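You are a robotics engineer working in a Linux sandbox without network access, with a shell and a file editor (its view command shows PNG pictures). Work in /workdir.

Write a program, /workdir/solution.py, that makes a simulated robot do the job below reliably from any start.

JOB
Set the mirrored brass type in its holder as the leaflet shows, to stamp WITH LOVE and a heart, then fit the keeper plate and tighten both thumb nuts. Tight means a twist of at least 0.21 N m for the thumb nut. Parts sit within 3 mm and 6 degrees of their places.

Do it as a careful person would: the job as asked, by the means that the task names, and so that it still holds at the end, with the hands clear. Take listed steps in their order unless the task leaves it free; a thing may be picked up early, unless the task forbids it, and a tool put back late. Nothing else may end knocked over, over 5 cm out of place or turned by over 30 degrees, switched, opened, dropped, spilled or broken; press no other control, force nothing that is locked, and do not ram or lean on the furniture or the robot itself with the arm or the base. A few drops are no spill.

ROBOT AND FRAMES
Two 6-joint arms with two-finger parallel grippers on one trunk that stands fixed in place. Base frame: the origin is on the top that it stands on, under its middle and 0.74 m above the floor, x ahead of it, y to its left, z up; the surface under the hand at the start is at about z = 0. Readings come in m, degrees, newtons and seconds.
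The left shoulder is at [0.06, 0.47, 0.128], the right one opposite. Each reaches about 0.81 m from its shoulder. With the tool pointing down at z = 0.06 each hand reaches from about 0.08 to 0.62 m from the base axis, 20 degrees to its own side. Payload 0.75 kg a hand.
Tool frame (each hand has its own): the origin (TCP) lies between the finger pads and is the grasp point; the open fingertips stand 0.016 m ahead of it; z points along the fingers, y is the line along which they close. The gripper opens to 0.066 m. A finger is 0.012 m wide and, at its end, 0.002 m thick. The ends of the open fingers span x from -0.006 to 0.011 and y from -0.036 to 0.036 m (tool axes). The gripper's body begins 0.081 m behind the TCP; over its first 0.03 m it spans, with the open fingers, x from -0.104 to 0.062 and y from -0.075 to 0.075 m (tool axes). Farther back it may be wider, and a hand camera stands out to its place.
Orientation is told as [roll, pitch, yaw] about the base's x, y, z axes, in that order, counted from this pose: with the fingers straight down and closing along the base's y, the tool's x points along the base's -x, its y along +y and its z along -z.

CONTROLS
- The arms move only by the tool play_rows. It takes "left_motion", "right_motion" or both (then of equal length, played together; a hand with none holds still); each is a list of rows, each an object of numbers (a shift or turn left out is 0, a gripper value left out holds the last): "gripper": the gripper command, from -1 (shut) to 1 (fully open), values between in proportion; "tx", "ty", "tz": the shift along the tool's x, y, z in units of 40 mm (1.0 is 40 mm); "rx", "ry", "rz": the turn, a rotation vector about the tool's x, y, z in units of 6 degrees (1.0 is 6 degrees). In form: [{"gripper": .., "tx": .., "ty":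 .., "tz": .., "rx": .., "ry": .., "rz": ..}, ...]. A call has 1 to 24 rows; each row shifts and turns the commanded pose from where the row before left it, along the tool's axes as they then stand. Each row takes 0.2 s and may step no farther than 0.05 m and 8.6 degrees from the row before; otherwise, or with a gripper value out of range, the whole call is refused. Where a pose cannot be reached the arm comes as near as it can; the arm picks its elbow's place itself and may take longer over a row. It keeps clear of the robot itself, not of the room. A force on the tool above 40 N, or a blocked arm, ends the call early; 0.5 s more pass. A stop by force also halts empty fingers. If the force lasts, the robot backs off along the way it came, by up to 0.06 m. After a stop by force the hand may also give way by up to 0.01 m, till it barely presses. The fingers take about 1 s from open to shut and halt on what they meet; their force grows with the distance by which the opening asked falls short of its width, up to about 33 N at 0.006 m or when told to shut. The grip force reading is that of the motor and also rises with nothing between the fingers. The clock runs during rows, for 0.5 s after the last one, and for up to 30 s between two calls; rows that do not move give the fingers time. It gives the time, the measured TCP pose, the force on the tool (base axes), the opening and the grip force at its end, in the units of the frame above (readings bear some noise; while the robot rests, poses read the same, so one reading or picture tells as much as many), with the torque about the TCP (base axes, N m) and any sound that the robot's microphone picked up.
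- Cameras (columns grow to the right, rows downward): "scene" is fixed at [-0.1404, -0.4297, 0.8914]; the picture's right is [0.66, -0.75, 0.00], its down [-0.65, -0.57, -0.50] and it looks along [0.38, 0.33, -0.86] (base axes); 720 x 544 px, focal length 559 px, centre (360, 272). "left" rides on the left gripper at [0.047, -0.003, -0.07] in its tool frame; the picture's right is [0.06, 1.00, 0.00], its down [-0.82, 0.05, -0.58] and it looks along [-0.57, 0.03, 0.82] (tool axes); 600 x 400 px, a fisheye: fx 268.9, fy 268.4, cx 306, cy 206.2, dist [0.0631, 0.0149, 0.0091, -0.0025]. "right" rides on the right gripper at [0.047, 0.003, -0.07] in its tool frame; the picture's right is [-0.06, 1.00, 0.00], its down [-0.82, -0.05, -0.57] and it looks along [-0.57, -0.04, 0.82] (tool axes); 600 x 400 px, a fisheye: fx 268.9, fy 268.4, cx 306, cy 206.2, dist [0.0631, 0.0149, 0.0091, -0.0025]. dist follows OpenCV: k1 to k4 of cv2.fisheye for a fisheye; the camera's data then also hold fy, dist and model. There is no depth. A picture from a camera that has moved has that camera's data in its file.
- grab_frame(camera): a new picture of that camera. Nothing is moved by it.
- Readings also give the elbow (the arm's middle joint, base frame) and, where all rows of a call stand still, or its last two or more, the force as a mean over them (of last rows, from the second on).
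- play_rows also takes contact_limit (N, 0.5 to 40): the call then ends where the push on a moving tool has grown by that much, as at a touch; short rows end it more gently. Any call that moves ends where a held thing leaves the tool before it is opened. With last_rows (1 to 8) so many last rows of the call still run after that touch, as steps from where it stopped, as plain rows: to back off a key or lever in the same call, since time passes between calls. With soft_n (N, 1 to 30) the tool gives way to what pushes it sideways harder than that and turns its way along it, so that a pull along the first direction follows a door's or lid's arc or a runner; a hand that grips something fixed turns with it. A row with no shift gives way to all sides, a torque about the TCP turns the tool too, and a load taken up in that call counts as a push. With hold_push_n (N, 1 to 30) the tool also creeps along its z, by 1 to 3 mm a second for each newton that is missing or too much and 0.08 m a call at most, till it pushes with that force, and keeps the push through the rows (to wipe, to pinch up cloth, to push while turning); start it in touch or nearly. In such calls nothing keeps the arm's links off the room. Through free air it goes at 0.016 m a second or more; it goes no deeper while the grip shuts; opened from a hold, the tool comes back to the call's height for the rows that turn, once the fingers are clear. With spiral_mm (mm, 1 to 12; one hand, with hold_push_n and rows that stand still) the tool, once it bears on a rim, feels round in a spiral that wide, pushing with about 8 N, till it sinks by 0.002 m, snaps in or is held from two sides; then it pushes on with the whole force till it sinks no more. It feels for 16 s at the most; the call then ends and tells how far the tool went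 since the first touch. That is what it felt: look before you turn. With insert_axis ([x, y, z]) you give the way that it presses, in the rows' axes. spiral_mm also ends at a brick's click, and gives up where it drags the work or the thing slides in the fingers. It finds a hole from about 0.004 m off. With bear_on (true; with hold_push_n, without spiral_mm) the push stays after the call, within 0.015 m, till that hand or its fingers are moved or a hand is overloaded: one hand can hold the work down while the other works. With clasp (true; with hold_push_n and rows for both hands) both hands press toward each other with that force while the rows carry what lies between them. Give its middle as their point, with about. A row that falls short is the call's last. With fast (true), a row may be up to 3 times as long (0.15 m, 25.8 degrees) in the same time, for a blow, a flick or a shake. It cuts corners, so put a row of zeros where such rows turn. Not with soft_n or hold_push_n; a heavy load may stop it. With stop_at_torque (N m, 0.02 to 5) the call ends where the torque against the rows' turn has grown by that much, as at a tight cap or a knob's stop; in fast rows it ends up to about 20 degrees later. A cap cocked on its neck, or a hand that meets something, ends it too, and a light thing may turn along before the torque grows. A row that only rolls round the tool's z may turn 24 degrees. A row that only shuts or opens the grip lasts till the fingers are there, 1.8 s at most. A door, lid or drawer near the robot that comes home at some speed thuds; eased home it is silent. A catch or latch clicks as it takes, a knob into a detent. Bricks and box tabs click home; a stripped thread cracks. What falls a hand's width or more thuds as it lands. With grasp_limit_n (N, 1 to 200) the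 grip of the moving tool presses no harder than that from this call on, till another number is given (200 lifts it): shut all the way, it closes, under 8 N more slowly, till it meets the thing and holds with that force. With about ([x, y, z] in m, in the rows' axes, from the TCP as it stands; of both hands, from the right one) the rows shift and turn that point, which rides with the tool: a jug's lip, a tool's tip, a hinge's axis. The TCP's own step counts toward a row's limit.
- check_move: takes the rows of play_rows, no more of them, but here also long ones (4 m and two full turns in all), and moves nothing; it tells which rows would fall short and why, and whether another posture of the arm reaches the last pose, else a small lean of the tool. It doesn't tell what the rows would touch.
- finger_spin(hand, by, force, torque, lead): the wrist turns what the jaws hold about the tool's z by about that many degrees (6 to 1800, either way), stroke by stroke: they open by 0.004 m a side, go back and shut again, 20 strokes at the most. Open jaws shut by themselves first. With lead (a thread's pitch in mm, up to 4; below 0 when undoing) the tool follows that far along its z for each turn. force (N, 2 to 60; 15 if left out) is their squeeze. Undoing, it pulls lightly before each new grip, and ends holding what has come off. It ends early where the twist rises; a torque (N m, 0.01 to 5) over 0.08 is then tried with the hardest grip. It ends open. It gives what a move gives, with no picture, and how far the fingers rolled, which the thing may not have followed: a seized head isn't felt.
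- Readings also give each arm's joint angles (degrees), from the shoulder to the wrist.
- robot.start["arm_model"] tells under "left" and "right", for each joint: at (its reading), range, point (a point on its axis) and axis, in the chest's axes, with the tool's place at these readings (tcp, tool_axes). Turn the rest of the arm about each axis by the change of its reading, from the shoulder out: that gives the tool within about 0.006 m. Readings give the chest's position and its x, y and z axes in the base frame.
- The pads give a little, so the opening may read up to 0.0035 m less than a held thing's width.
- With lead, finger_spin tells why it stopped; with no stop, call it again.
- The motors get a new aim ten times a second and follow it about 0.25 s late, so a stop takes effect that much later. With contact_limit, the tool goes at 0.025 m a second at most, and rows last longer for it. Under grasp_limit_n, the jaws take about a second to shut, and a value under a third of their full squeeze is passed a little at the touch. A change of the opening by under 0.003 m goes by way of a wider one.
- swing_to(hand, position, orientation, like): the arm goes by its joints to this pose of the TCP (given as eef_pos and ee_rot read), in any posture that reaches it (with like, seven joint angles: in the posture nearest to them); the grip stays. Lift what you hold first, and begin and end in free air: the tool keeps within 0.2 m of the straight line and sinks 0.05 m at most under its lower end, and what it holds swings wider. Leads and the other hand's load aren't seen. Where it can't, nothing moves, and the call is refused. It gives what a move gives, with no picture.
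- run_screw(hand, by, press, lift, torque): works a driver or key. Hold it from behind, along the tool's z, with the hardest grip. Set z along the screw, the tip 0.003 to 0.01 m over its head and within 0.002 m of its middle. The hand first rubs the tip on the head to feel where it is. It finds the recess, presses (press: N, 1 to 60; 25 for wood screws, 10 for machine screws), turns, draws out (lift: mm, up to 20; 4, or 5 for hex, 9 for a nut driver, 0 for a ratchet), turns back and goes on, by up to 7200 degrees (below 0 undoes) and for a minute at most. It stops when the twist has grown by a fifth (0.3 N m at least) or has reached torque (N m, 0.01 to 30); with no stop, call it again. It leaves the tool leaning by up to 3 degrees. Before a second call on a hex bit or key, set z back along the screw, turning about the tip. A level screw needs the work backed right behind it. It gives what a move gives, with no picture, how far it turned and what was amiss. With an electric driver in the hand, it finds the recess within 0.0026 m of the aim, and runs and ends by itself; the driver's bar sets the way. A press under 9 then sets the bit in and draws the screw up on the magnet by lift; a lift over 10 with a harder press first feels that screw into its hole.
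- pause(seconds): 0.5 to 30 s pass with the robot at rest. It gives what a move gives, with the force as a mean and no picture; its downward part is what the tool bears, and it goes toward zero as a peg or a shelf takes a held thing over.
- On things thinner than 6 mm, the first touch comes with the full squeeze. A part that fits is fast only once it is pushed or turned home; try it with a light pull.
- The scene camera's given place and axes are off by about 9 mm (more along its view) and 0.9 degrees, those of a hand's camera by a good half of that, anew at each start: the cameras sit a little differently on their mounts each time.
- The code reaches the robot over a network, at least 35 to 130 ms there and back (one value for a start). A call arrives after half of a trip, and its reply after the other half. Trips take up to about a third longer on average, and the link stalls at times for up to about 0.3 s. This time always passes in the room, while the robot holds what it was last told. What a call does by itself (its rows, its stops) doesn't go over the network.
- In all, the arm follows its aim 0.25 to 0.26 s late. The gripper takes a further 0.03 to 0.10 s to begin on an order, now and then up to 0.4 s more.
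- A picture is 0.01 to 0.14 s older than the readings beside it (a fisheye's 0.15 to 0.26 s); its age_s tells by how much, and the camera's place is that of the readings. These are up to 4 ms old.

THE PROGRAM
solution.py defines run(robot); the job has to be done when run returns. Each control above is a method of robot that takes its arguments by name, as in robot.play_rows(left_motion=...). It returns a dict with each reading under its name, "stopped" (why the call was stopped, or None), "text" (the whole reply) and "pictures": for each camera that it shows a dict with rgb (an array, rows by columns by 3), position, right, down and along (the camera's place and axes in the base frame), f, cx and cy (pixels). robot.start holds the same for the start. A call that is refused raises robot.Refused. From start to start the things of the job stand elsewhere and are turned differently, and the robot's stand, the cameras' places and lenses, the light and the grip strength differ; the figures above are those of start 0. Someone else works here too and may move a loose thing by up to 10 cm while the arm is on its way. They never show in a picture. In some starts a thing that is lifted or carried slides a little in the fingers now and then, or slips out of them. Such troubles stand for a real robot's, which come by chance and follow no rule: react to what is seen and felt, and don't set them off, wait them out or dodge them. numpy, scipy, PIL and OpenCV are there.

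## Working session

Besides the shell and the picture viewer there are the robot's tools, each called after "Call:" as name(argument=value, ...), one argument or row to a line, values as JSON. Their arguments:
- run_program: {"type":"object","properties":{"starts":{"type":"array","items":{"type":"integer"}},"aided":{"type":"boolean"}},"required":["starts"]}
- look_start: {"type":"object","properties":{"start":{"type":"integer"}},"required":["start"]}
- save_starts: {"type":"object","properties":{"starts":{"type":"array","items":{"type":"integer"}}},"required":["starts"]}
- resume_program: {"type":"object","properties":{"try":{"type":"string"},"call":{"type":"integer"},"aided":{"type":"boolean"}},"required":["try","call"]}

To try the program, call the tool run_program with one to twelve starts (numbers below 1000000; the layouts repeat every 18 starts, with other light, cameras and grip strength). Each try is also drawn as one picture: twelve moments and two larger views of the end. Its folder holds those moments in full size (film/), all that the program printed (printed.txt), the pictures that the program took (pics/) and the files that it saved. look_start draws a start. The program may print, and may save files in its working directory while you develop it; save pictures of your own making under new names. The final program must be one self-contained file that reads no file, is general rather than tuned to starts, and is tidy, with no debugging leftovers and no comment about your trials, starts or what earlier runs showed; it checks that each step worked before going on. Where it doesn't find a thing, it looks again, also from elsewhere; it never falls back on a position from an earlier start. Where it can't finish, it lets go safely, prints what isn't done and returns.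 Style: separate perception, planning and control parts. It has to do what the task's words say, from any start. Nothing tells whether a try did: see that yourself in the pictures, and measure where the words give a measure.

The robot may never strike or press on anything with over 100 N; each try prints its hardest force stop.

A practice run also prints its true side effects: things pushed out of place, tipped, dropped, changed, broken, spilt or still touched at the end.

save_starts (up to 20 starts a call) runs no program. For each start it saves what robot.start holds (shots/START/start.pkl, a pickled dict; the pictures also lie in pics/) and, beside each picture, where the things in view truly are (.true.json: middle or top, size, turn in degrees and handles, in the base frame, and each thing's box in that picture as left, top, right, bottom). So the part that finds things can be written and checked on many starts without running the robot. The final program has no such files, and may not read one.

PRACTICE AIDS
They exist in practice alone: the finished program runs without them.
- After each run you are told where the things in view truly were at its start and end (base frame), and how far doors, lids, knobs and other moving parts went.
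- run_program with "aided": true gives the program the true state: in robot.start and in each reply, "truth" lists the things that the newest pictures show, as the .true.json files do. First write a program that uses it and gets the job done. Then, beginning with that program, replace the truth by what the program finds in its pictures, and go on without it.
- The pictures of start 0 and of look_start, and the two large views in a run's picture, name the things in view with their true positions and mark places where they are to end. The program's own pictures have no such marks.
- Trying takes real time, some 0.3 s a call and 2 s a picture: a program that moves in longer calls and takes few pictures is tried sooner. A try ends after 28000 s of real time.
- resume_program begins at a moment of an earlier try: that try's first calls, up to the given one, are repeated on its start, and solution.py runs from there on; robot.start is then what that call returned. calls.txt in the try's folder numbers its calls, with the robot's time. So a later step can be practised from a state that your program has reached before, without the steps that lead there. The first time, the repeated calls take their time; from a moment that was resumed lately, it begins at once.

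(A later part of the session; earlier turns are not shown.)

```bash
cd /workdir; cat src/f_world.py src/g_plan.py
```

```text
# ======================================================================================
# Perception: what is where
# ======================================================================================

TABLE = ((-0.06, 0.62), (-0.56, 0.56))
HOLDER_TRUST = stiffness(2 * MM, 0.7 * MM, 0.4 * MM, [0.15 * DEG] * 2, 1.5 * DEG)
IN_FINGERS = stiffness(3 * MM, 0.5 * MM, 2 * MM, 3 * DEG, 7 * DEG, 2 * DEG)
PAD = shift(3.5 * MM, 0, 13 * MM)  # where the fingers hold a thing, in the tool frame


def slot_pose(index):
    """The place of a block of the row, in the holder's frame."""
    return shift(0, (index - (len(ROW) - 1) / 2) * PITCH, SLOT_FLOOR)


class World:
    """The things on the table, as far as they have been seen."""

    def __init__(self, poses, leaflet, feet):
        self.board, self.leaflet = poses["board"], leaflet
        self.holder = Thing(HOLDER, poses["holder"], "holder")
        self.keeper = Thing(KEEPER, poses["keeper"], "keeper")
        self.anchor = poses["holder"]  # the holder's pose as it was seen from many sides
        self.loose = []  # blocks and nuts that lie about
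        self.row = []  # the blocks in the slot, from right to left
        self.fitted = []  # the keeper and the nuts, once they are on the holder
        self.tight = []  # the nuts that have been tightened
        self.fixtures = [(self.board, [BOARD] + RESTS), (leaflet, [box(20, 215, -10, 310, x=17)]),
                         (np.eye(4), POST_FOOT), (POST_LEAN, POST)]
        self.fixtures += [(shift(foot[0], foot[1], 0), ARM_FOOT) for foot in feet]

    @property
    def blocks(self):
        return [thing for thing in self.loose if thing.shape is not NUT]

    @property
    def nuts(self):
        return [thing for thing in self.loose if thing.shape is NUT]

    def solids(self, without=()):
        """Poses and boxes of everything that may be in the way."""
        things = dict.fromkeys([self.holder, self.keeper] + self.loose + self.row + self.fitted)
        return (self.fixtures + [(self.holder.pose, STUDS)]
                + [(t.pose, t.shape.solid) for t in things if t not in without])

    def ground(self, points):
        """Height of the board or the table under points."""
        on_board = (np.abs(apply(inverse(self.board), points)[..., :2]) < BOARD[1, :2]).all(-1)
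        return np.where(on_board, BOARD[1, 2], 0.0)

    def taken(self, points):
        """Which points lie in grey things or behind the leaflet."""
        local = apply(inverse(self.leaflet), points)
        result = (local[..., 0] > -8 * MM) & (np.abs(local[..., 1]) < 0.225)
        for where, boxes in self.fixtures[2:] + [(t.pose, t.shape.solid) for t in [self.holder, self.keeper] + self.nuts]:
            result |= box_distance(apply(inverse(where), points), np.array(boxes)).min(-1) < 11 * MM
        return result

    def forget(self, thing):
        for things in self.loose, self.row, self.fitted:
            if thing in things:
                things.remove(thing)

    def find_bars(self, pictures):
        """Finds the holder and the keeper anew, in case that they have been moved."""
        where = find_bar(pictures, HOLDER, self.board, BOARD[1, 2])
        if where is None:
            raise Setback("the holder is not to be seen")
        self.anchor = where if where[:3, 0] @ self.anchor[:3, 0] > 0 else where @ pose(rot_z(180 * DEG))
        self.move_holder(self.anchor)
        if self.keeper not in self.fitted:
            found = (find_bar(pictures, KEEPER, self.board, height, where) for height in (20 * MM, 6 * MM))
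            self.keeper.pose = next((place for place in found if place is not None), self.keeper.pose)

    def take_stock(self, pictures, area=TABLE):
        """Forgets what the pictures no longer show in an area and adds what is new there."""
        for thing in list(self.loose):
            views = best_views(pictures, thing.middle, 3)
            if views and all(low < v < high for v, (low, high) in zip(thing.middle, area)):
                if not self.refit(thing, views, (5, 2.5), 3 * MM):
                    self.loose.remove(thing)
        for block in find_blocks(pictures, area, self.ground, self.blocks + self.row):
            if not self.taken(block.middle[None])[0] or block.middle[0] < self.leaflet[0, 3] + 0.01:
                self.name_block(block, best_views(pictures, block.middle + 15 * MM * UP, 3))
                self.loose.append(block)
        wanted = 2 - sum(thing.shape is NUT for thing in self.loose + self.fitted)
        if wanted > 0:
            self.loose += find_nuts(pictures, area, self.board, self.ground, self.taken)[:wanted]

    def refit(self, thing, pictures, reaches, within):
        """Fits a loose thing anew; false if it is not seen within this distance of its place."""
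        near = [t for t in self.loose if t is not thing and length(t.middle - thing.middle) < 60 * MM]
        views = [p.without([t for t in near if length(t.middle - p.camera[:3, 3])
                            < length(thing.middle - p.camera[:3, 3])]) for p in pictures]
        trial = copy.copy(thing)
        if thing.shape is NUT:
            share = fit_nut(views, trial, reaches, trust_about(thing.pose, ON_TABLE if thing.standing else LOOSELY))
        else:
            share = fit_block(views, trial, reaches, trust_about(thing.pose, ON_TABLE))
        if share < 0.4 or length(trial.middle - thing.middle) > within:
            return False
        thing.pose = trial.pose
        return True

    def name_block(self, block, pictures):
        """Reads the letter of a standing block; gives by how much it beats the next likeliest."""
        if not block.standing or not pictures:
            return 0.0
        if block.shape is BLANK:
            block.name = "blank"
            return 1.0
        readings = read_letter(pictures, block.pose)
        first, second = sorted(readings, key=lambda name: -readings[name][0])[:2]
        block.name = first if readings[first][0] > 0.6 else None
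        block.pose = readings[first][1] if block.name else block.pose
        return (readings[first][0] - readings[second][0]) / (1.02 - readings[second][0]) if block.name else 0.0

    def examine(self, thing, picture):
        """Measures a loose thing from close by; false if it is not there."""
        if thing is self.keeper:
            where, share = fit_shape([picture.without(self.loose)], KEEPER, thing.pose, (8, 4, 2), HOLDER_TRUST)
            thing.pose = where if share > 0.5 else thing.pose
            return share > 0.5
        if thing.shape is NUT:
            found, share = search_nut([picture], thing.middle + 6 * MM * UP, self.board, self.ground)
            if share < 0.5:
                return False
            thing.pose, thing.sure = found.pose, True
            return True
        name, thing.name = thing.name, None
        there = thing.standing and self.refit(thing, [picture], (9, 4, 2.5), 5 * MM)
        if not there or thing.shape is BLANK:
            others = [block for block in self.blocks + self.row if block is not thing]
            found, area = search_block([picture], thing.middle, self.ground, others)
            if area < 100:
                return False
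            if length(found.middle - thing.middle) < 9 * MM and thing.views:
                found, _ = search_block([picture] + thing.views, thing.middle, self.ground, others)
            thing.shape, thing.pose, thing.views = found.shape, found.pose, found.views
        thing.views = thing.views + [picture]
        lead = self.name_block(thing, [picture])
        thing.sure = lead > 0.5 or (thing.sure and thing.name == name)
        self.refit(thing, [picture], (3, 2), 5 * MM)
        return True

    def examine_around(self, thing, picture):
        """Measures the blocks next to a thing."""
        for other in self.blocks:
            if other is not thing and length(other.middle - thing.middle) < 45 * MM:
                self.refit(other, [picture], (4, 2.5), 3 * MM)

    def move_holder(self, where):
        change = where @ inverse(self.holder.pose)
        for thing in [self.holder] + self.row + self.fitted:
            thing.pose = change @ thing.pose

    def examine_holder(self, picture, held=()):
        """Measures the holder from close by; false if it is not there."""
        view = picture.without(self.row + self.fitted + self.loose + list(held))
        where, share = fit_shape([view], HOLDER, self.anchor, (6, 3, 2), HOLDER_TRUST)
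        log('  holder', step_between(self.anchor, where)/([MM]*3+[DEG]*3), round(share, 2))
        if share > 0.45:
            self.move_holder(where)
        return share > 0.45

    def examine_row(self, picture, blocks):
        """Measures blocks in the slot by their letters; gives those that were not seen there."""
        unseen = []
        for block in blocks:
            if block.shape is LETTER:
                upright = self.holder.pose @ self.seat(block)
                likeness, where = read_letter([picture], upright, (0,), [block.name])[block.name]
                trial = Thing(LETTER, where, block.name)
                if likeness < 0.7 or fit_glyph([picture], trial) < 0.5:
                    unseen.append(block)
                else:
                    block.pose = trial.pose
        return unseen

    def examine_nut(self, picture, nut):
        """Measures a nut on its stud; gives its height over the keeper, or None if it is not seen."""
        seated = self.seated(nut)
        trials = [Thing(NUT, raised(seated, height * MM)) for height in range(0, 10, 3)]
        trust = stiffness([1 * MM] * 2, 3 * MM, [0.5 * DEG] * 3)
        shares = [fit_nut([picture], trial, (5, 3, 2), trust, None) for trial in trials]
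        log('  nut', np.round(max(shares), 2), step_between(seated, trials[np.argmax(shares)].pose)[:3] / MM)
        if max(shares) < 0.35:
            return None
        nut.pose = trials[np.argmax(shares)].pose
        return step_between(seated, nut.pose)[2]

    def seated(self, nut):
        """The pose of a nut once it has been run down on its stud."""
        return self.holder.pose @ shift(0, math.copysign(STUD_OFFSET, self.seat(nut)[1, 3]), KEEPER_TOP)

    def seat(self, block):
        """The pose, in the holder's frame, of a block that stands on the floor of the slot."""
        local = inverse(self.holder.pose) @ block.pose
        return pose(rot_z(heading(local[:3, 0])), (local[0, 3], local[1, 3], SLOT_FLOOR))


def examine_held(thing, picture):
    """Measures how a thing sits in the fingers; false if it is not seen there."""
    tool = picture.camera @ inverse(picture.eye.mount)
    trust = trust_about(thing.pose, IN_FINGERS, tool @ PAD)
    for reaches in (7, 3, 2), (20, 12, 6, 3, 2):
        trial = copy.copy(thing)
        if thing.shape is KEEPER:
            trial.pose, share = fit_shape([picture], KEEPER, thing.pose, reaches, trust)
        else:
            share = (fit_nut if thing.shape is NUT else fit_block)([picture], trial, reaches, trust)
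        if share > 0.5:
            thing.pose = trial.pose
            return True
    return False


# ======================================================================================
# Planning
# ======================================================================================

TRAVEL = 70 * MM  # whatever moves across the table keeps above this height
FULL_OPENING = 66 * MM
MOST_LEAN = 53 * DEG
RELEASE = 7 * MM  # by this much the fingers open to let go


def finger_skin(opening):
    finger = FINGER + [0, opening / 2, 0]
    return np.vstack([finger, finger * [1, -1, 1]])


def lifted(tool, skin):
    """A tool pose raised till the hand and these points on it are at the height for travel."""
    lowest = min(apply(tool, skin)[:, 2].min(), (apply(tool, PALM[:, :3])[:, 2] - PALM[:, 3]).min())
    return raised(tool, max(TRAVEL - lowest, 0))


class Room:
    """The solids among which the hands have to move."""

    def __init__(self, world, without=()):
        solids = [(inverse(where), corners) for where, boxes in world.solids(without) for corners in boxes]
        self.frames, self.boxes = (np.array(column) for column in zip(*solids))
        self.boxes[0, 1, 2] -= 3 * MM  # the fingertips may come close to the board and the table
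        self.table = -3 * MM

    def distances(self, points, which=slice(None)):
        """Distance of each point (the last axis) from each of these solids."""
        frames, boxes = self.frames[which], self.boxes[which, :, :, None]
        local = frames[:, :3, :3] @ points.T + frames[:, :3, 3:]
        beyond = np.maximum(boxes[:, 0] - local, local - boxes[:, 1])
        return np.sqrt((np.maximum(beyond, 0) ** 2).sum(1)) + np.minimum(beyond.max(1), 0)

    def gap(self, points, radii=0.0):
        """Least distance of balls from the solids and the table, as far as it is small."""
        centre = points.mean(0, keepdims=True)
        near = self.distances(centre)[:, 0] < np.max(length(points - centre) + radii) + 20 * MM
        heights = points[None, :, 2] - self.table
        return float((np.vstack([heights, self.distances(points, near)]) - radii).min())

    def ease(self, eye, tool, skin=None):
        """How freely an arm takes a pose: 1 is ample, 0 is touching or at the limit of a joint."""
        joints = eye.joints(tool)
        ease = min(eye.linkage.margin(joints) / (8 * DEG), 1)
        if ease > 0 and skin is not None:
            ease = min(ease, self.gap(apply(tool, skin)) / (5 * MM))
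        if ease > 0:
            shoulder, elbow, wrist = apply(eye.base, eye.linkage.chain(joints + eye.offsets)[1][1:4])
            share = np.linspace(0, 1, 7)[:, None]
            palm, upper_arm = apply(tool, PALM[:, :3]), shoulder + share * (elbow - shoulder)
            gaps = (self.gap(palm, PALM[:, 3]), self.gap(wrist + share * (elbow - wrist), 35 * MM),
                    (length(palm - upper_arm[:, None]) - PALM[:, 3]).min() - 40 * MM)
            ease = min(ease, min(gaps) / (14 * MM))
        return ease

    def access(self, eye, tool, skin=None, load=()):
        """The same for a pose to which the hand comes down from above."""
        ease = self.ease(eye, tool, skin)
        if ease > 0:
            ease = min(ease, self.ease(eye, lifted(tool, np.vstack([FINGER[:8], *load]))))
        return ease


class Grip:
    """A way to hold a thing: the tool's pose in the frame of the thing, and the width held.

    Only a square grip serves to put the thing in its place on the holder.
    """

    def __init__(self, thing, tool, width, square, cost):
        self.thing, self.tool, self.width, self.square, self.cost = thing, tool, width, square, cost

    @property
    def load(self):
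        """The corners of the thing in the tool frame."""
        return apply(inverse(self.tool), self.thing.shape.corners().reshape(-1, 3))


def pinch(point, closing, approach):
    """The tool pose that has its pads at a point."""
    return pose(np.column_stack([cross(closing, approach), closing, approach]), point) @ inverse(PAD)


def block_grips(block, where):
    height = block.shape.height
    for axis, sign, angle in itertools.product(range(3), (1, -1), range(-180, 180, 10)):
        closing = sign * np.eye(3)[axis]
        if abs(where[2, axis]) > 0.4 or (axis == 0 and where[2, 2] < -0.5):
            continue
        approach = rotation(closing * angle * DEG) @ ((0, 0, -1) if axis < 2 else (1, 0, 0))
        lean = tilt_of(-where[:3, :3] @ approach)
        if lean > MOST_LEAN:
            continue
        width = (2 * SHANK_HALF, 2 * BLOCK_HALF, block.shape.solid[-1, 1, 2])[axis]
        point = UP * (height - 7 * MM if axis < 2 and where[2, 2] > -0.5 else width / 2)
        for rise in (0, 4 * MM) if abs(where[2, 2]) < 0.5 else (0,):
            yield Grip(block, pinch(point + rise * where[2, :3], closing, approach), width,
                       axis == angle == rise == 0, lean / DEG / 50 + (axis == 2) + rise / (4 * MM))


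def nut_grips(nut, where):
    flat = tilt_of(where[:3, 2]) < 7 * DEG
    level = heading(cross(UP, where[2, :3]))
    for yaw, lean, rise in itertools.product(range(0, 360, 15 if flat else 180), range(-50, 51, 10), (0, 3 * MM)):
        closing = rot_z(level + yaw * DEG)[:, 0]
        approach = rotation(closing * lean * DEG) @ -UP
        if lean % 20 == 0 or not flat:
            tool = pinch((5.5 * MM + rise) * UP, closing, approach) @ shift(2.5 * MM * (lean == 0), 0, 0)
            if tilt_of(-where[:3, :3] @ approach) < MOST_LEAN:
                yield Grip(nut, tool, 2 * NUT_RADIUS, flat and lean == rise == 0, abs(lean) / 50 + rise / (3 * MM))


def keeper_grips(keeper, _):
    for sign in 1, -1:
        yield Grip(keeper, pinch(1.5 * MM * UP, np.array([sign, 0.0, 0.0]), -UP), 42 * MM, True, 0)


def grips_of(thing, where):
    return {NUT: nut_grips, KEEPER: keeper_grips}.get(thing.shape, block_grips)(thing, where)


class Move:
    """A hand takes a thing with a grip, coming down with this opening."""

    def __init__(self, hand, grip, opening, ease):
        self.hand, self.grip, self.opening, self.ease = hand, grip, opening, ease


class Planner:
    """Finds how a thing gets to one of its goals, if need be by way of rests on the table.

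    At a rest the thing may be stood up, gripped anew or taken over by the other hand.
    """

    # Pairs of the number of rests and the least ease, in the order in which they are tried.
    LEVELS = (0, 0.9), (0, 0.55), (1, 0.9), (1, 0.55), (0, 0.3), (1, 0.3), (2, 0.55), (2, 0.3), (1, 0.1), (2, 0.1)

    def __init__(self, world, hands, thing, goals, without=()):
        self.world, self.hands, self.thing, self.goals = world, hands, thing, goals
        self.room = Room(world, [thing, *without])
        self.known = {}

    def remember(self, key, work):
            self.known[key] = work()

    @staticmethod
    def promise(hand, tool):
        """1 for a tool pose that is new, less for one at which the hand has failed before."""
        failures = sum(length(step_between(tool, old) / ([8 * MM] * 3 + [15 * DEG] * 3)) < 1 for old in hand.failed)
        return 1 / (1 + failures) ** 2

    def take(self, hand, grip, where):
        """The Move with the opening that suits best."""
        tool, best = where @ grip.tool, Move(hand, grip, grip.width, -1.0)
        limit = self.room.access(hand.eye, tool) * self.promise(hand, tool)
        for spare, worth in (16 * MM, 1.0), (10 * MM, 0.85), (6 * MM, 0.5):
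            if min(limit, worth) > max(best.ease, 0):
                opening = min(grip.width + spare, FULL_OPENING)
                ease = min(limit, worth, self.room.gap(apply(tool, finger_skin(opening))) / (4 * MM))
                best = Move(hand, grip, opening, ease) if ease > best.ease else best
        return best

    def moves(self, where, square):
        """The ways to take the thing from a pose, the most natural first."""
        def cost(move):
            joints = move.hand.eye.joints(where @ move.grip.tool)
            return move.grip.cost + 0.1 * abs(joints[5]) - 0.3 * min(joints[2], 1.3) - 2 * move.ease

        grips = [grip for grip in grips_of(self.thing, where) if grip.square or not square]
        moves = [self.take(hand, grip, where) for hand in self.hands for grip in grips]
        return sorted((move for move in moves if move.ease > 0), key=cost)

    def rests(self):
        """Poses on free spots near the goal: first those that stand, then those that lie."""
        spots = ground_grid((0.12, 0.44), (-0.36, 0.37), 0, 15 * MM).reshape(-1, 3).astype(float)
        spots[:, 2] = self.world.ground(spots)
        edge = np.abs(apply(inverse(self.world.board), spots)[:, :2]) - BOARD[1, :2]
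        free = self.room.distances(spots + 12 * MM * UP)[1:].min(0)
        keep = (np.abs(edge.max(1)) > 22 * MM) & (free > 26 * MM)
        spots, free = spots[keep], free[keep]
        merit = 4 * np.minimum(free, 50 * MM) - length(spots - self.goals[0][:3, 3])
        chosen = []
        for spot in spots[np.argsort(-merit)]:
            if len(chosen) < 14 and all(length(spot - other) > 55 * MM for other in chosen):
                chosen.append(spot)
        kinds = [np.eye(4)]
        if self.thing.shape is not NUT:
            lying = rest_poses(self.thing.shape)[2:]
            kinds += lying + [rest @ pose(rot_z(180 * DEG)) for rest in lying]
        return [[pose(rot_z(yaw * DEG), spot) @ kind for spot in chosen for yaw in range(0, 360, 30)]
                for kind in kinds]

    def destination(self, hand, grip, rests, need):
        """Where a hand brings what it holds, with so many rests yet to come; None if nowhere."""
        def access(where, skin):
            return self.remember((id(hand), grip, where.tobytes()), lambda: self.room.access(
                hand.eye, where @ grip.tool, skin, grip.load) * self.promise(hand, where @ grip.tool))

        if rests == 0:
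            goals = [goal for goal in self.goals if grip.square and access(goal, None) >= need]
            return min(goals, key=lambda goal: abs(hand.eye.joints(goal @ grip.tool)[5]), default=None)
        skin, tried = finger_skin(grip.width + RELEASE), 0
        for kind in self.remember("rests", self.rests)[:1 if rests == 1 else None]:
            if tilt_of(-(kind[0] @ grip.tool)[:3, 2]) < MOST_LEAN + 3 * DEG:
                for where in kind:
                    if access(where, skin) >= need:
                        if self.first_move(where, rests - 1, need):
                            return where
                        tried += 1
                        if rests > 1 and tried > 8:
                            return None
        return None

    def first_move(self, where, rests, need):
        def search():
            moves = self.remember((where.tobytes(), rests == 0), lambda: self.moves(where, rests == 0))
            return next((move for move in moves if move.ease >= need
                         and self.destination(move.hand, move.grip, rests, need) is not None), None)
        return self.remember((where.tobytes(), rests, need), search)

    def plan(self, least_rests=0):
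        """The Move with which the thing's way begins, or None."""
        moves = (self.first_move(self.thing.pose, *level) for level in self.LEVELS if level[0] >= least_rests)
        return next((move for move in moves if move), None)

    def place(self, hand, grip, least_rests=0):
        """Where a hand puts down what it holds, and whether that is the goal."""
        for rests, need in self.LEVELS:
            where = self.destination(hand, grip, rests, need) if rests >= least_rests else None
            if where is not None:
                return where, rests == 0
        return None, False

    def refuge(self, hand, grip, origin):
        """Where a hand can put away what it holds: where it came from, or else on a free spot."""
        skin = finger_skin(grip.width + RELEASE)
        places = [origin] + ([] if self.thing.shape is KEEPER else sum(self.rests(), []))
        eases = ((self.room.access(hand.eye, where @ grip.tool, skin, grip.load)
                  * self.promise(hand, where @ grip.tool), where) for where in places)
        return next((where for ease, where in eases if ease > 0.3), origin)

    def renew(self, move, tool):
        """The Move that comes nearest to a planned tool pose now that the thing has been measured."""
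        grips = [grip for grip in grips_of(self.thing, self.thing.pose) if grip.square or not move.grip.square]
        misses = [length(step_between(tool, self.thing.pose @ grip.tool) / ([15 * MM] * 3 + [20 * DEG] * 3))
                  for grip in grips]
        moves = [(self.take(move.hand, grip, self.thing.pose), miss) for grip, miss in zip(grips, misses) if miss < 1]
        moves = [(new, miss) for new, miss in moves if new.ease > 0.5 * move.ease]
        return max(moves, key=lambda pair: pair[0].ease - pair[1], default=[None])[0]


def eased(first, goals):
    """Joint goals with a last step that slows down, so that the arm does not overshoot."""
    while True:
        before, last = ([first] + goals)[-2:]
        if np.abs(last - before)[:3].max() < 1.2 * DEG and np.abs(last - before).max() < 3 * DEG:
            return goals
        goals = goals[:-1] + [before + 0.6 * (last - before), last]


def straight(eye, first, last, step):
    """Joint goals along a short straight line."""
    change = step_between(first, last)
    count = math.ceil(max(length(change[:3]) / step, length(change[3:]) / (8 * DEG), 1))
    return [eye.joints(first @ step_pose(change * k / count)) for k in range(1, count + 1)]


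def sweep(eye, stops, skin, pace=1.0):
    """Joint goals that lead evenly through these joint angles and keep the height for travel."""
    goals = []
    for first, last in zip(stops, stops[1:]):
        distance = length(eye.tool(last)[:3, 3] - eye.tool(first)[:3, 3])
        count = math.ceil(max(distance / (40 * MM), np.abs(last - first).sum() / (22 * DEG), 0.5) / pace)
        goals += [eye.joints(lifted(eye.tool(first + (last - first) * k / count), skin))
                  for k in range(1, count + 1)]
    return eased(stops[0], goals)


def plan_route(room, hand, target, skin, pace):
    """Joint goals to a target; where the direct way is tight, by way of open ground."""
    eye, first, last = hand.eye, hand.joints, hand.eye.joints(target)
    ways = [[]]
    for x, y in (0.25, 0.24), (0.24, 0.10), (0.29, 0.36):
        hub = eye.joints(tool_pose((x, hand.side * y, 0.13)))
        early, late = np.append(hub[:5], first[5]), np.append(hub[:5], last[5])
        ways += [[early], [late], [early, late]]
    ample = min(room.ease(eye, hand.tool, skin), room.ease(eye, target, skin), 0.9) - 0.1
    best = -np.inf, None
    for way in ways:
        goals = sweep(eye, [first, *way, last], skin, pace)
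        ease = min(room.ease(eye, eye.tool(goal), skin) for goal in goals)
        best = (ease, goals) if ease > best[0] else best
        if ease >= ample:
            break
    if best[0] < min(ample, 0):
        raise Setback(f"there is no free way for the {hand.name} arm")
    return best[1]


def plan_views(room, hands, point, count, distance=0.2):
    """Pairs of a hand and a tool pose that show a point from as many sides as may be."""
    options, skin = [], finger_skin(FULL_OPENING)
    for hand, yaw, pitch in itertools.product(hands, range(0, 360, 30), (10, -15, 30)):
        tool = tool_pose((0, 0, 0), yaw * DEG, pitch * DEG)
        camera = tool @ hand.eye.mount
        sight = camera[:3, :3] @ unit(np.array([0, -0.25, 1]))
        tool = lifted(shift(*(point - distance * sight - camera[:3, 3])) @ tool, skin)
        ease = room.ease(hand.eye, tool, skin)
        if ease > 0.5:
            options.append((ease - sight[2] + hand.side * np.sign(point[1]), sight, hand, tool))
    chosen = []
    while options and len(chosen) < count:
        merits = [merit - 3 * sum((sight @ other[1]) ** 8 for other in chosen) for merit, sight, _, _ in options]
        chosen.append(options.pop(int(np.argmax(merits))))
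    return [option[2:] for option in chosen]


def over_nut(eye, where, wrist):
    """The tool pose from which the fingers turn a nut, with the wrist at an angle."""
    tool = where @ pose(TOOL_DOWN, 20 * MM * UP)
    return tool @ pose(rot_z(wrist - eye.joints(tool)[5]))


def plan_strokes(room, hands, where):
    """The hand that best turns a nut, and the angles of its wrist at both ends of a stroke."""
    options, skin, angles = [], finger_skin(2 * NUT_RADIUS + 14 * MM), np.arange(-165, 166, 15) * DEG
    for hand in hands:
        tools = [over_nut(hand.eye, where, angle) for angle in angles]
        eases = [room.access(hand.eye, tool, skin) * Planner.promise(hand, tool) for tool in tools]
        bent = min(hand.eye.joints(tools[0])[2], 1.3)
        for first, last in itertools.combinations(range(len(angles)), 2):
            ease = min(eases[first:last + 1])
            if last - first in (6, 9, 12, 15) and ease > 0:
                merit = min(ease, 0.7) + 0.1 * bent + 0.01 * (last - first) - 0.001 * abs(angles[first] + angles[last])
                options.append((merit, hand, angles[first], angles[last]))
    if not options:
        raise Setback("no hand can turn the nut")
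    return max(options, key=lambda option: option[0])[1:]
```

```bash
cd /workdir; cat src/b_models.py src/c_vision.py
```

```text
# ======================================================================================
# Models of the things
# ======================================================================================

GLYPH_TOP = 34 * MM  # height of a letter's face over the underside of its block
CORNERS = np.array(list(itertools.product((False, True), repeat=3)))


def box(half_x, half_y, bottom, top, x=0.0, y=0.0):
    """Lower and upper corner of a box whose measures are given in millimetres."""
    return np.array([[x - half_x, y - half_y, bottom], [x + half_x, y + half_y, top]]) * MM


def frame_boxes(half_x, half_y, inner_x, inner_y, bottom, top):
    """Four boxes round a rectangular opening."""
    sides = [box((half_x - inner_x) / 2, half_y, bottom, top, x=s * (half_x + inner_x) / 2)
             for s in (-1, 1)]
    ends = [box(inner_x, (half_y - inner_y) / 2, bottom, top, y=s * (half_y + inner_y) / 2)
            for s in (-1, 1)]
    return sides + ends


def box_distance(points, boxes):
    """Distance of each point from each box (the last axis); negative inside."""
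    points = np.asarray(points)[..., None, :]
    beyond = np.maximum(boxes[:, 0] - points, points - boxes[:, 1])
    return length(np.maximum(beyond, 0)) + np.minimum(beyond.max(-1), 0)


def warmth(colours):
    """High on wood and brass, low on steel and on the black keeper."""
    return (colours[..., 0] - colours[..., 2]) / (colours.sum(-1) + 30)


def redness(colours):
    """High on wood, low on the green mats."""
    return (colours[..., 0] - colours[..., 1]) / (colours.sum(-1) + 30)


def colourfulness(colours):
    """High on wood, brass and the mats, low on steel and on the black keeper."""
    return np.maximum(warmth(colours), -0.02 - redness(colours))


def yellowness(colours):
    """Far higher on brass than on anything else."""
    return np.log((0.3 * colours[..., 0] + 0.7 * colours[..., 1] + 12) / (colours[..., 2] + 12))


def brightness(colours):
    return np.log(colours.mean(-1) + 30)


class Shape:
    """A thing made of boxes, with points along its edges.

    The cue is a measure of colour that rises where a ray leaves the thing's outline. Sides of
    steel mirror the table, so that only the edges of upper faces serve for a fine fit. A black
    top does not count as part of the outline.
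    """

    def __init__(self, boxes, spacing, cue, mirrors=True, black_top=False):
        self.boxes, self.cue, self.mirrors, self.black_top = np.array(boxes), cue, mirrors, black_top
        self.height = self.boxes[:, 1, 2].max()
        self.solid = self.boxes.copy()
        self.solid[-1, 1, 2] = GLYPH_TOP if black_top else self.solid[-1, 1, 2]
        points, tangents, upper = [], [], []
        for corners in self.boxes:
            for axis, first, second in itertools.product(range(3), (0, 1), (0, 1)):
                size = corners[1, axis] - corners[0, axis]
                count = round(size / spacing)
                share = np.empty((count, 3))
                share[:, axis] = (np.arange(count) + 0.5) / max(count, 1)
                share[:, (axis + 1) % 3], share[:, (axis + 2) % 3] = first, second
                points.append(corners[0] + share * (corners[1] - corners[0]))
                tangents.append(np.tile(np.eye(3)[axis], (count, 1)))
                upper.append(share[:, 2] == 1)
        self.points, self.tangents = np.vstack(points), np.vstack(tangents)
        self.upper = np.concatenate(upper)

    def corners(self, grow=0.0):
        """The eight corners of each box; every second one is an upper corner."""
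        return np.where(CORNERS, self.boxes[:, 1:] + grow, self.boxes[:, :1] - grow)

    def cast(self, origin, rays):
        """Distance at which each ray meets the thing (inf if never) and the face that it meets.

        A face is told by its axis, or by 3 if it is the black top.
        """
        spans = (self.boxes - origin) / (rays[:, None, None] + 1e-12)
        entries = np.minimum(spans[:, :, 0], spans[:, :, 1])
        enter, leave = entries.max(-1), np.maximum(spans[:, :, 0], spans[:, :, 1]).min(-1)
        enter = np.where((enter < leave) & (enter > 0), enter, np.inf)
        index, first = np.arange(len(rays)), enter.argmin(1)
        far, face = enter[index, first], entries[index, first].argmax(-1)
        if self.black_top:
            face[(face == 2) & (first == len(self.boxes) - 1) & (rays[:, 2] < 0)] = 3
        return far, face

    def outline(self, picture, where, fine):
        """The edges to be seen: points, pixels, outward normals and which are on the outline."""
        view = inverse(picture.camera) @ where
        eye = inverse(view)[:3, 3]
        pixels = picture.lens.project(apply(view, self.points))
        along = picture.lens.project(apply(view, self.points + 1e-4 * self.tangents)) - pixels
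        keep = np.flatnonzero(picture.shows(pixels) & (length(along) > 0.02)
                              & (self.upper | (not (fine and self.mirrors))))
        offsets = self.points[keep] - eye
        keep = keep[self.cast(eye, unit(offsets))[0] > length(offsets) - 2e-4]
        pixels, normals = pixels[keep], unit(along[keep])[:, ::-1] * [-1, 1]
        (far_a, face_a), (far_b, face_b) = (
            self.cast(eye, picture.lens.rays(pixels + s * normals) @ view[:3, :3]) for s in (1, -1))
        hit_a, hit_b = np.isfinite(far_a) & (face_a < 3), np.isfinite(far_b) & (face_b < 3)
        normals[hit_a & ~hit_b] *= -1
        jump = np.abs(np.where(hit_a, far_a, 0) - np.where(hit_b, far_b, 0)) > 4 * MM
        edge = (hit_a ^ hit_b) | (hit_a & hit_b & ((face_a != face_b) | jump))
        return self.points[keep][edge], pixels[edge], normals[edge], (hit_a ^ hit_b)[edge]


# The board, the keeper and the holder have their length along y and their underside at z = 0.
BOARD = box(120, 310, 0, 8)
MATS = Shape([box(82.5, 67.5, 8.29, 8.3, x=-22.5, y=s * 232.5) for s in (-1, 1)], 8 * MM, redness)
KEEPER = Shape(frame_boxes(21, 127.6, 9, 73, 0, 5), 6 * MM, colourfulness)
HOLDER = Shape([box(27.7, 134.8, 0, 13.3)] + frame_boxes(22, 128.1, 11.8, 73.4, 13.3, 21.7), 8 * MM, warmth)
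RESTS = [box(33, 6, 8, 20, x=20, y=s * 88) for s in (-1, 1)]
STUDS = [box(3, 3, 22, 38, y=s * 112) for s in (-1, 1)]
SLOT_HALF, WINDOW_HALF, STUD_OFFSET = 73 * MM, 9 * MM, 112 * MM
SLOT_FLOOR, RAIL_TOP, KEEPER_TOP, STUD_TOP = 14 * MM, 22 * MM, 27 * MM, 38 * MM
# The leaflet stands on its lower edge, which runs along y, and leans away from the robot.
LEAFLET = Shape([box(0.1, 210, 0, 297)], 10 * MM, warmth, mirrors=False)
LEAFLET_LEAN = pose(rot_y(27 * DEG))

# A block has its axes like the holder's when it is set; it is a foot with a narrower shank.
FOOT_HALF, SHANK_HALF, BLOCK_HALF, FOOT_TOP = 10 * MM, 8 * MM, 7 * MM, 7 * MM
LETTER, BLANK = (Shape([box(9.85, 6.88, 0, 7.2), box(7.85, 6.88, 7.2, top)], 2 * MM,
                       lambda colours: -0.15 * yellowness(colours), False, top > 30)
                 for top in (30.7, 25.7))
ROW = ["W", "I", "T", "H", "blank", "L", "O", "V", "E", "heart"]  # from right to left
SYMMETRIC = {"I", "H", "O", "S", "N", "blank"}
PITCH = 14.3 * MM
NUT = Shape([box(14, 6, 0, 13), box(6, 14, 0, 13), box(10.5, 10.5, 0, 13)], 5 * MM, colourfulness)
NUT_RADIUS, NUT_BORE = 13.7 * MM, 3.7 * MM


def arc(x, y, half_x, half_y, first, last):
    angles = np.linspace(first, last, 16) * DEG
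    return list(zip(x + half_x * np.cos(angles), y + half_y * np.sin(angles)))


# The middle lines of the letters as they print, in millimetres.
STROKES = {
    "W": [[(-4.9, 6), (-2.7, -6), (0, 5.5), (2.7, -6), (4.9, 6)]],
    "I": [[(0, -6), (0, 6)]],
    "T": [[(0, -6), (0, 5)], [(-4.2, 5.2), (4.2, 5.2)]],
    "H": [[(-3.9, -6), (-3.9, 6)], [(3.9, -6), (3.9, 6)], [(-3.9, 0.1), (3.9, 0.1)]],
    "L": [[(-3.3, 6), (-3.3, -5.2), (3.6, -5.2)]],
    "O": [arc(0, 0, 4.6, 5.1, 0, 180) + arc(0, 0, 4.6, 5.1, 180, 360)],
    "V": [[(-4.4, 6), (0, -6), (4.4, 6)]],
    "E": [[(3.8, 5.2), (-3.7, 5.2), (-3.7, -5.2), (4, -5.2)], [(-3.7, 0.1), (3.2, 0.1)]],
    "heart": [[(0, -3.7)] + arc(2.8, 2.2, 2.1, 2.0, -45, 170) + arc(-2.8, 2.2, 2.1, 2.0, 10, 225)],
    "S": [arc(0, 2.6, 3.5, 2.5, 20, 255) + arc(0, -2.5, 3.9, 2.6, 80, -165)],
    "N": [[(-4, -6), (-4, 6), (-3.4, 6), (3.4, -6), (4, -6), (4, 6)]],
    "A": [[(-4.6, -6), (0, 6), (4.6, -6)], [(-3, -2), (3, -2)]],
}


class Glyph:
    """A mirrored letter on its block: a small picture of it, and points along its rim."""

    CELL = 0.4 * MM

    def __init__(self, name):
        fine = np.zeros((164, 164), np.uint8)
        lines = [np.round(np.array(line) * 10 + 81.5).astype(np.int32) for line in STROKES[name]]
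        cv2.polylines(fine, lines, False, 1, 24)
        if name == "heart":
            cv2.fillPoly(fine, lines, 1)
        fine[:22] = fine[-22:] = 0
        soft = cv2.GaussianBlur(fine.astype(np.float32), None, 5)
        self.image = cv2.resize(soft, (41, 41), interpolation=cv2.INTER_AREA)[4:-4, 4:-4]
        rim = np.vstack(cv2.findContours(fine, cv2.RETR_LIST, cv2.CHAIN_APPROX_NONE)[0])[::12, 0, ::-1]
        slope = np.stack(np.gradient(soft), -1)[rim[:, 0], rim[:, 1]]
        self.points = np.column_stack([(rim - 81.5) * 0.1 * MM, np.full(len(rim), GLYPH_TOP)])
        self.normals = np.column_stack([-unit(slope), np.zeros(len(rim))])


GLYPHS = {name: Glyph(name) for name in STROKES}

# Straight edges of a finger in the tool frame; y counts outward from the finger's tip.
FINGER_EDGES = np.array([[(-21.8, 5.6, -40), (-1.4, 0, 16)], [(-1.4, 0, 16), (8.4, 0, 16)],
                         [(8.4, 1.9, 16), (15.6, 17.5, -20)]]) * MM
FINGER_COVER = np.array([(-37, 9, -80), (-2.4, -1, 17), (9.5, -1, 17), (9.5, 3, 17), (18, 19, -18),
                         (21, 21, -27), (21, 45, -31), (14, 70, -65)]) * MM


def finger_points():
    """Points on the skin of a finger; y counts outward from its tip."""
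    points = []
    for z in 16, 12.5, 9, 5, 0, -6, -13, -20, -27, -32, -42, -55:
        back = 16 - z
        far, near = -1.4 - 0.364 * back, min(8.4 + 0.2 * back, 20)
        inner, outer = 0.1 * back, np.interp(back, (0, 36, 43, 48), (1.9, 17.5, 22, 42))
        points += [(x, y, z) for x in np.linspace(far, near, 4) for y in (inner, outer)]
        points += [(x, y, z) for x in (far, near) for y in np.linspace(inner, outer, 4)[1:3] if back > 10]
    return np.array(points) * MM


FINGER = finger_points()
# Balls (middle and radius) that hold the two cameras, the rail and the motor of the gripper.
PALM = np.array([(x, y, z, 12) for x, z in ((53, -72), (53, -95), (35, -72)) for y in (-10, 10)]
                + [(x, y, z, 15) for x, z in ((-92, -103), (-92, -125), (-65, -100)) for y in (-12, 12)]
                + [(0, y, -98, 22) for y in (-60, -30, 0, 30, 60)]
                + [(0, 0, z, 42) for z in (-130, -165, -200)]) * MM
POST_FOOT = [box(50, 28, 0, 50), box(28, 50, 0, 50), box(38, 38, 0, 100)]
POST, POST_LEAN = [box(26, 26, 0, 700)], pose(rot_y(-16 * DEG), (0, 0, 0.08))
ARM_FOOT = [box(102, 45, 0, 22), box(45, 102, 0, 22), box(78, 78, 0, 22), box(62, 62, 0, 150),
            box(60, 60, 0, 80, x=-140)]


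# ======================================================================================
# Perception: pictures and edges
# ======================================================================================

class Lens:
    """A fisheye lens."""

    def __init__(self, data):
        self.focal = np.array([data["f"], data["fy"]])
        self.centre = np.array([data["cx"], data["cy"]])
        self.dist = data["dist"]
        self.angles = np.linspace(0, 1.5, 600)
        self.radii = self.bend(self.angles)

    def bend(self, angle):
        square, (k1, k2, k3, k4) = angle * angle, self.dist
        return angle * (1 + square * (k1 + square * (k2 + square * (k3 + square * k4))))

    def project(self, points):
        radius = np.hypot(points[..., 0], points[..., 1]) + 1e-12
        scale = self.bend(np.minimum(np.arctan2(radius, points[..., 2]), 1.5)) / radius
        return self.centre + self.focal * points[..., :2] * scale[..., None]

    def rays(self, pixels):
        flat = (pixels - self.centre) / self.focal
        radius = length(flat)[..., None] + 1e-12
        angle = np.interp(radius, self.radii, self.angles)
        return np.concatenate([flat * np.sin(angle) / radius, np.cos(angle)], -1)


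class Picture:
    """A hand camera's picture, with the state of the arm in which it was taken."""

    def __init__(self, rgb, eye, joints, opening):
        self.rgb, self.eye, self.lens = np.ascontiguousarray(rgb), eye, eye.lens
        self.joints, self.opening = joints, opening
        self.camera = eye.camera(joints)
        self.clear = np.ones(rgb.shape[:2], np.uint8)
        self.light = np.percentile(rgb[20:200:8, 60:540:8].mean(-1), 70)

    def cover_fingers(self):
        """Marks what the fingers and the rim of the lens hide."""
        self.clear[:] = 0
        cv2.circle(self.clear, tuple(int(v) for v in self.lens.centre), 325, 1, -1)
        self.clear[:4] = self.clear[-4:] = self.clear[:, :4] = self.clear[:, -4:] = 0
        share = np.linspace(0, 1, 5)[:, None, None]
        rim = (FINGER_COVER[:-1] * (1 - share) + FINGER_COVER[1:] * share).swapaxes(0, 1)
        for side in (-1, 1):
            points = (rim.reshape(-1, 3) + [0, self.opening / 2, 0]) * [1, side, 1]
            pixels = self.lens.project(apply(inverse(self.eye.mount), points))
            corner = [[self.lens.centre[0] + side * 600, 600], [pixels[0, 0], 600]]
            cv2.fillPoly(self.clear, [np.round(np.vstack([pixels, corner])).astype(np.int32)], 0)

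    def without(self, things):
        """A copy of the picture in which these things are covered."""
        picture = copy.copy(self)
        picture.clear = self.clear.copy()
        for thing in things:
            for corners in self.project(apply(thing.pose, thing.shape.corners(0.8 * MM))):
                cv2.fillConvexPoly(picture.clear, cv2.convexHull(np.round(corners).astype(np.int32)), 0)
        return picture

    def project(self, points):
        return self.lens.project((points - self.camera[:3, 3]) @ self.camera[:3, :3])

    def rays(self, pixels):
        return self.lens.rays(pixels) @ self.camera[:3, :3].T

    def shows(self, pixels):
        height, width = self.clear.shape
        return self.clear[np.clip(pixels[..., 1] + 0.5, 0, height - 1).astype(int),
                          np.clip(pixels[..., 0] + 0.5, 0, width - 1).astype(int)] > 0

    def sample(self, pixels):
        """Colours at a two-dimensional array of pixels."""
        return cv2.remap(self.rgb, pixels.astype(np.float32), None, cv2.INTER_LINEAR,
                         borderMode=cv2.BORDER_REPLICATE).astype(np.float32)


def peaks(steps, values):
    """Place and height of the highest inner peak of each row; the height is 0 without a peak."""
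    rows, best = np.arange(len(values)), values[:, 1:-1].argmax(1) + 1
    before, top, after = (values[rows, best + k] for k in (-1, 0, 1))
    fine = np.clip(0.5 * (before - after) / np.minimum(before - 2 * top + after, -1e-9), -1, 1)
    return (steps[best] + fine * (steps[1] - steps[0]),
            np.where((top >= before) & (top >= after), top, 0))


def seek_edges(picture, pixels, normals, reach, cue):
    """Looks along each normal for an edge: its offset in pixels and whether one was found."""
    steps = np.arange(-reach - 1.5, reach + 1.6, 0.5)
    lines = pixels[:, None] + steps[:, None] * normals[:, None]
    along = 1.2 * normals[:, None, ::-1] * [1, -1]
    colours = (picture.sample(lines - along) + picture.sample(lines)
               + picture.sample(lines + along)) / 3
    change, steps = length(colours[:, 4:] - colours[:, :-4]), steps[2:-2]
    if cue is None:
        offsets, strength = peaks(steps, change)
        return offsets, strength > 12
    value = cue(colours)
    rough, rise = peaks(steps, (value[:, 4:] - value[:, :-4]) * (1 - 0.3 * (steps / reach) ** 2))
    offsets, strength = peaks(steps, change * (np.abs(steps - rough[:, None]) < 1.6))
    return np.where(strength > 0, offsets, rough), rise > 0.025


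class Marks:
    """Edge points of a thing, each with the plane through the camera in which it was seen."""

    def __init__(self, picture, points, pixels, normals, reach, cue, weight=1.0):
        self.picture, self.sought = picture, len(points)
        self.points, self.planes, self.weight = points, points, weight
        if len(points):
            offsets, found = seek_edges(picture, pixels, normals, reach, cue)
            pixels = pixels + offsets[:, None] * normals
            found &= picture.shows(pixels)
            pixels, along = pixels[found], normals[found, ::-1] * [1, -1]
            self.points = points[found]
            self.planes = unit(cross(picture.lens.rays(pixels), picture.lens.rays(pixels + along)))

    def errors(self, where):
        """Misses in pixels, and how they change with a step of the thing in its own axes."""
        view = inverse(self.picture.camera) @ where
        seen = apply(view, self.points)
        planes = self.planes * (self.picture.lens.focal[0] / length(seen))[:, None]
        own = planes @ view[:3, :3]
        return (planes * seen).sum(1), np.hstack([own, cross(self.points, own)])

    def equations(self, where, scale):
        """Robustly weighted normal equations for a step of the thing."""
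        errors, slopes = self.errors(where)
        weighted = slopes.T * (self.weight / (1 + (errors / scale) ** 2) ** 2 / scale ** 2)
        return weighted @ slopes, weighted @ errors

    def hits(self, where, within=1.0):
        return int((np.abs(self.errors(where)[0]) < within).sum())


def mark_shape(picture, shape, where, reach):
    """Seeks the outline of a shape, and its inner edges too once the pose is nearly right."""
    points, pixels, normals, outer = shape.outline(picture, where, reach <= 3 or shape is MATS)
    marks = [Marks(picture, points[outer], pixels[outer], normals[outer], reach, shape.cue)]
    if reach <= 3 and not outer.all():
        marks.append(Marks(picture, points[~outer], pixels[~outer], normals[~outer], 2.5, None, 0.5))
    return marks


def fit_edges(mark, where, reaches, trust):
    """Moves a thing onto its edges; gives its pose and the share of the edge points that fit.

    mark(pose, reach) gives the Marks; trust is the information matrix of the first pose.
    """
    first, marks = where, []
    for reach in reaches:
        marks = mark(where, reach)
        for _ in range(4):
            matrix, vector = trust.copy(), trust @ step_between(first, where)
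            for group in marks:
                more = group.equations(where, max(reach / 4, 0.6))
                matrix, vector = matrix + more[0], vector + more[1]
            where = where @ step_pose(-np.linalg.solve(matrix, vector))
    return where, sum(m.hits(where) for m in marks) / max(sum(m.sought for m in marks), 20)


def fit_shape(pictures, shape, where, reaches, trust):
    return fit_edges(lambda now, reach: [m for p in pictures for m in mark_shape(p, shape, now, reach)],
                     where, reaches, trust)


def ground_grid(x_range, y_range, height, cell):
    xs, ys = (np.arange(*span, cell, dtype=np.float32) for span in (x_range, y_range))
    return np.stack(np.broadcast_arrays(xs[:, None], ys[None], np.float32(height)), -1)


# ======================================================================================
# Perception: where the hands truly are
# ======================================================================================

class Eye:
    """The true pose of a hand and of its camera as a function of the joint readings.

    The unknowns are a step of the arm's foot, an offset of each joint, a step of the tool
    on the wrist and the camera's mount on the tool.
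    """

    TRUST = stiffness([3 * MM] * 3, [0.7 * DEG] * 3, [3 * DEG] * 6, [1.5 * MM] * 3, [0.3 * DEG] * 3)

    def __init__(self, linkage, data, tool):
        self.linkage, self.lens = linkage, Lens(data)
        axes = np.array([data["right"], data["down"], data["along"]]).T
        self.mount = inverse(tool) @ pose(rotation(rotation_vector(axes)), data["position"])
        self.foot = pose(None, linkage.shoulder)
        self.wood = 0.2  # yellowness of the table in this camera
        self.set(np.zeros(18))

    def set(self, values):
        self.values, self.offsets = values, values[6:12]
        self.base = self.foot @ step_pose(values[:6]) @ inverse(self.foot)
        self.flange = step_pose(values[12:])

    def tool(self, joints):
        return self.base @ self.linkage.forward(joints + self.offsets) @ self.flange

    def camera(self, joints):
        return self.tool(joints) @ self.mount

    def joints(self, tool):
        """The joint readings at which the tool truly has this pose."""
        return self.linkage.solve(inverse(self.base) @ tool @ inverse(self.flange)) - self.offsets

    def slopes(self, joints):
        """Step of the camera, in its own axes, for a change of each unknown."""
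        to_camera = adjoint(inverse(self.mount))
        return np.hstack([adjoint(inverse(self.camera(joints)) @ self.foot),
                          to_camera @ self.linkage.jacobian(joints + self.offsets), to_camera])

    def fit_mount(self, pictures):
        """Finds the camera's place on the tool from the outline of the fingers."""
        def mark(tool, reach):
            marks = []
            for picture, side in itertools.product(pictures, (-1, 1)):
                edges = (FINGER_EDGES + [0, picture.opening / 2, 0]) * [1, side, 1]
                shares = np.linspace(0.1, 0.88, 10), np.linspace(0.25, 0.75, 4), np.linspace(0.1, 0.88, 10)
                points, ahead = (np.vstack([a + (s[:, None] + more) * (b - a) for (a, b), s in zip(edges, shares)])
                                 for more in (0, 0.01))
                pixels = picture.project(apply(tool, points))
                normals = unit(picture.project(apply(tool, ahead)) - pixels)[:, ::-1] * [side, -side]
                marks.append(Marks(picture, points, pixels, normals, reach,
                                   lambda colours: 0.1 * brightness(colours)))
            return marks

        for picture in pictures:
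            picture.camera, picture.clear[:] = np.eye(4), 1
        tool, share = fit_edges(mark, inverse(self.mount), (36, 24, 12, 5, 3),
                                stiffness([5 * MM] * 3, [0.3 * DEG] * 3))
        self.mount = inverse(tool)
        return share
```

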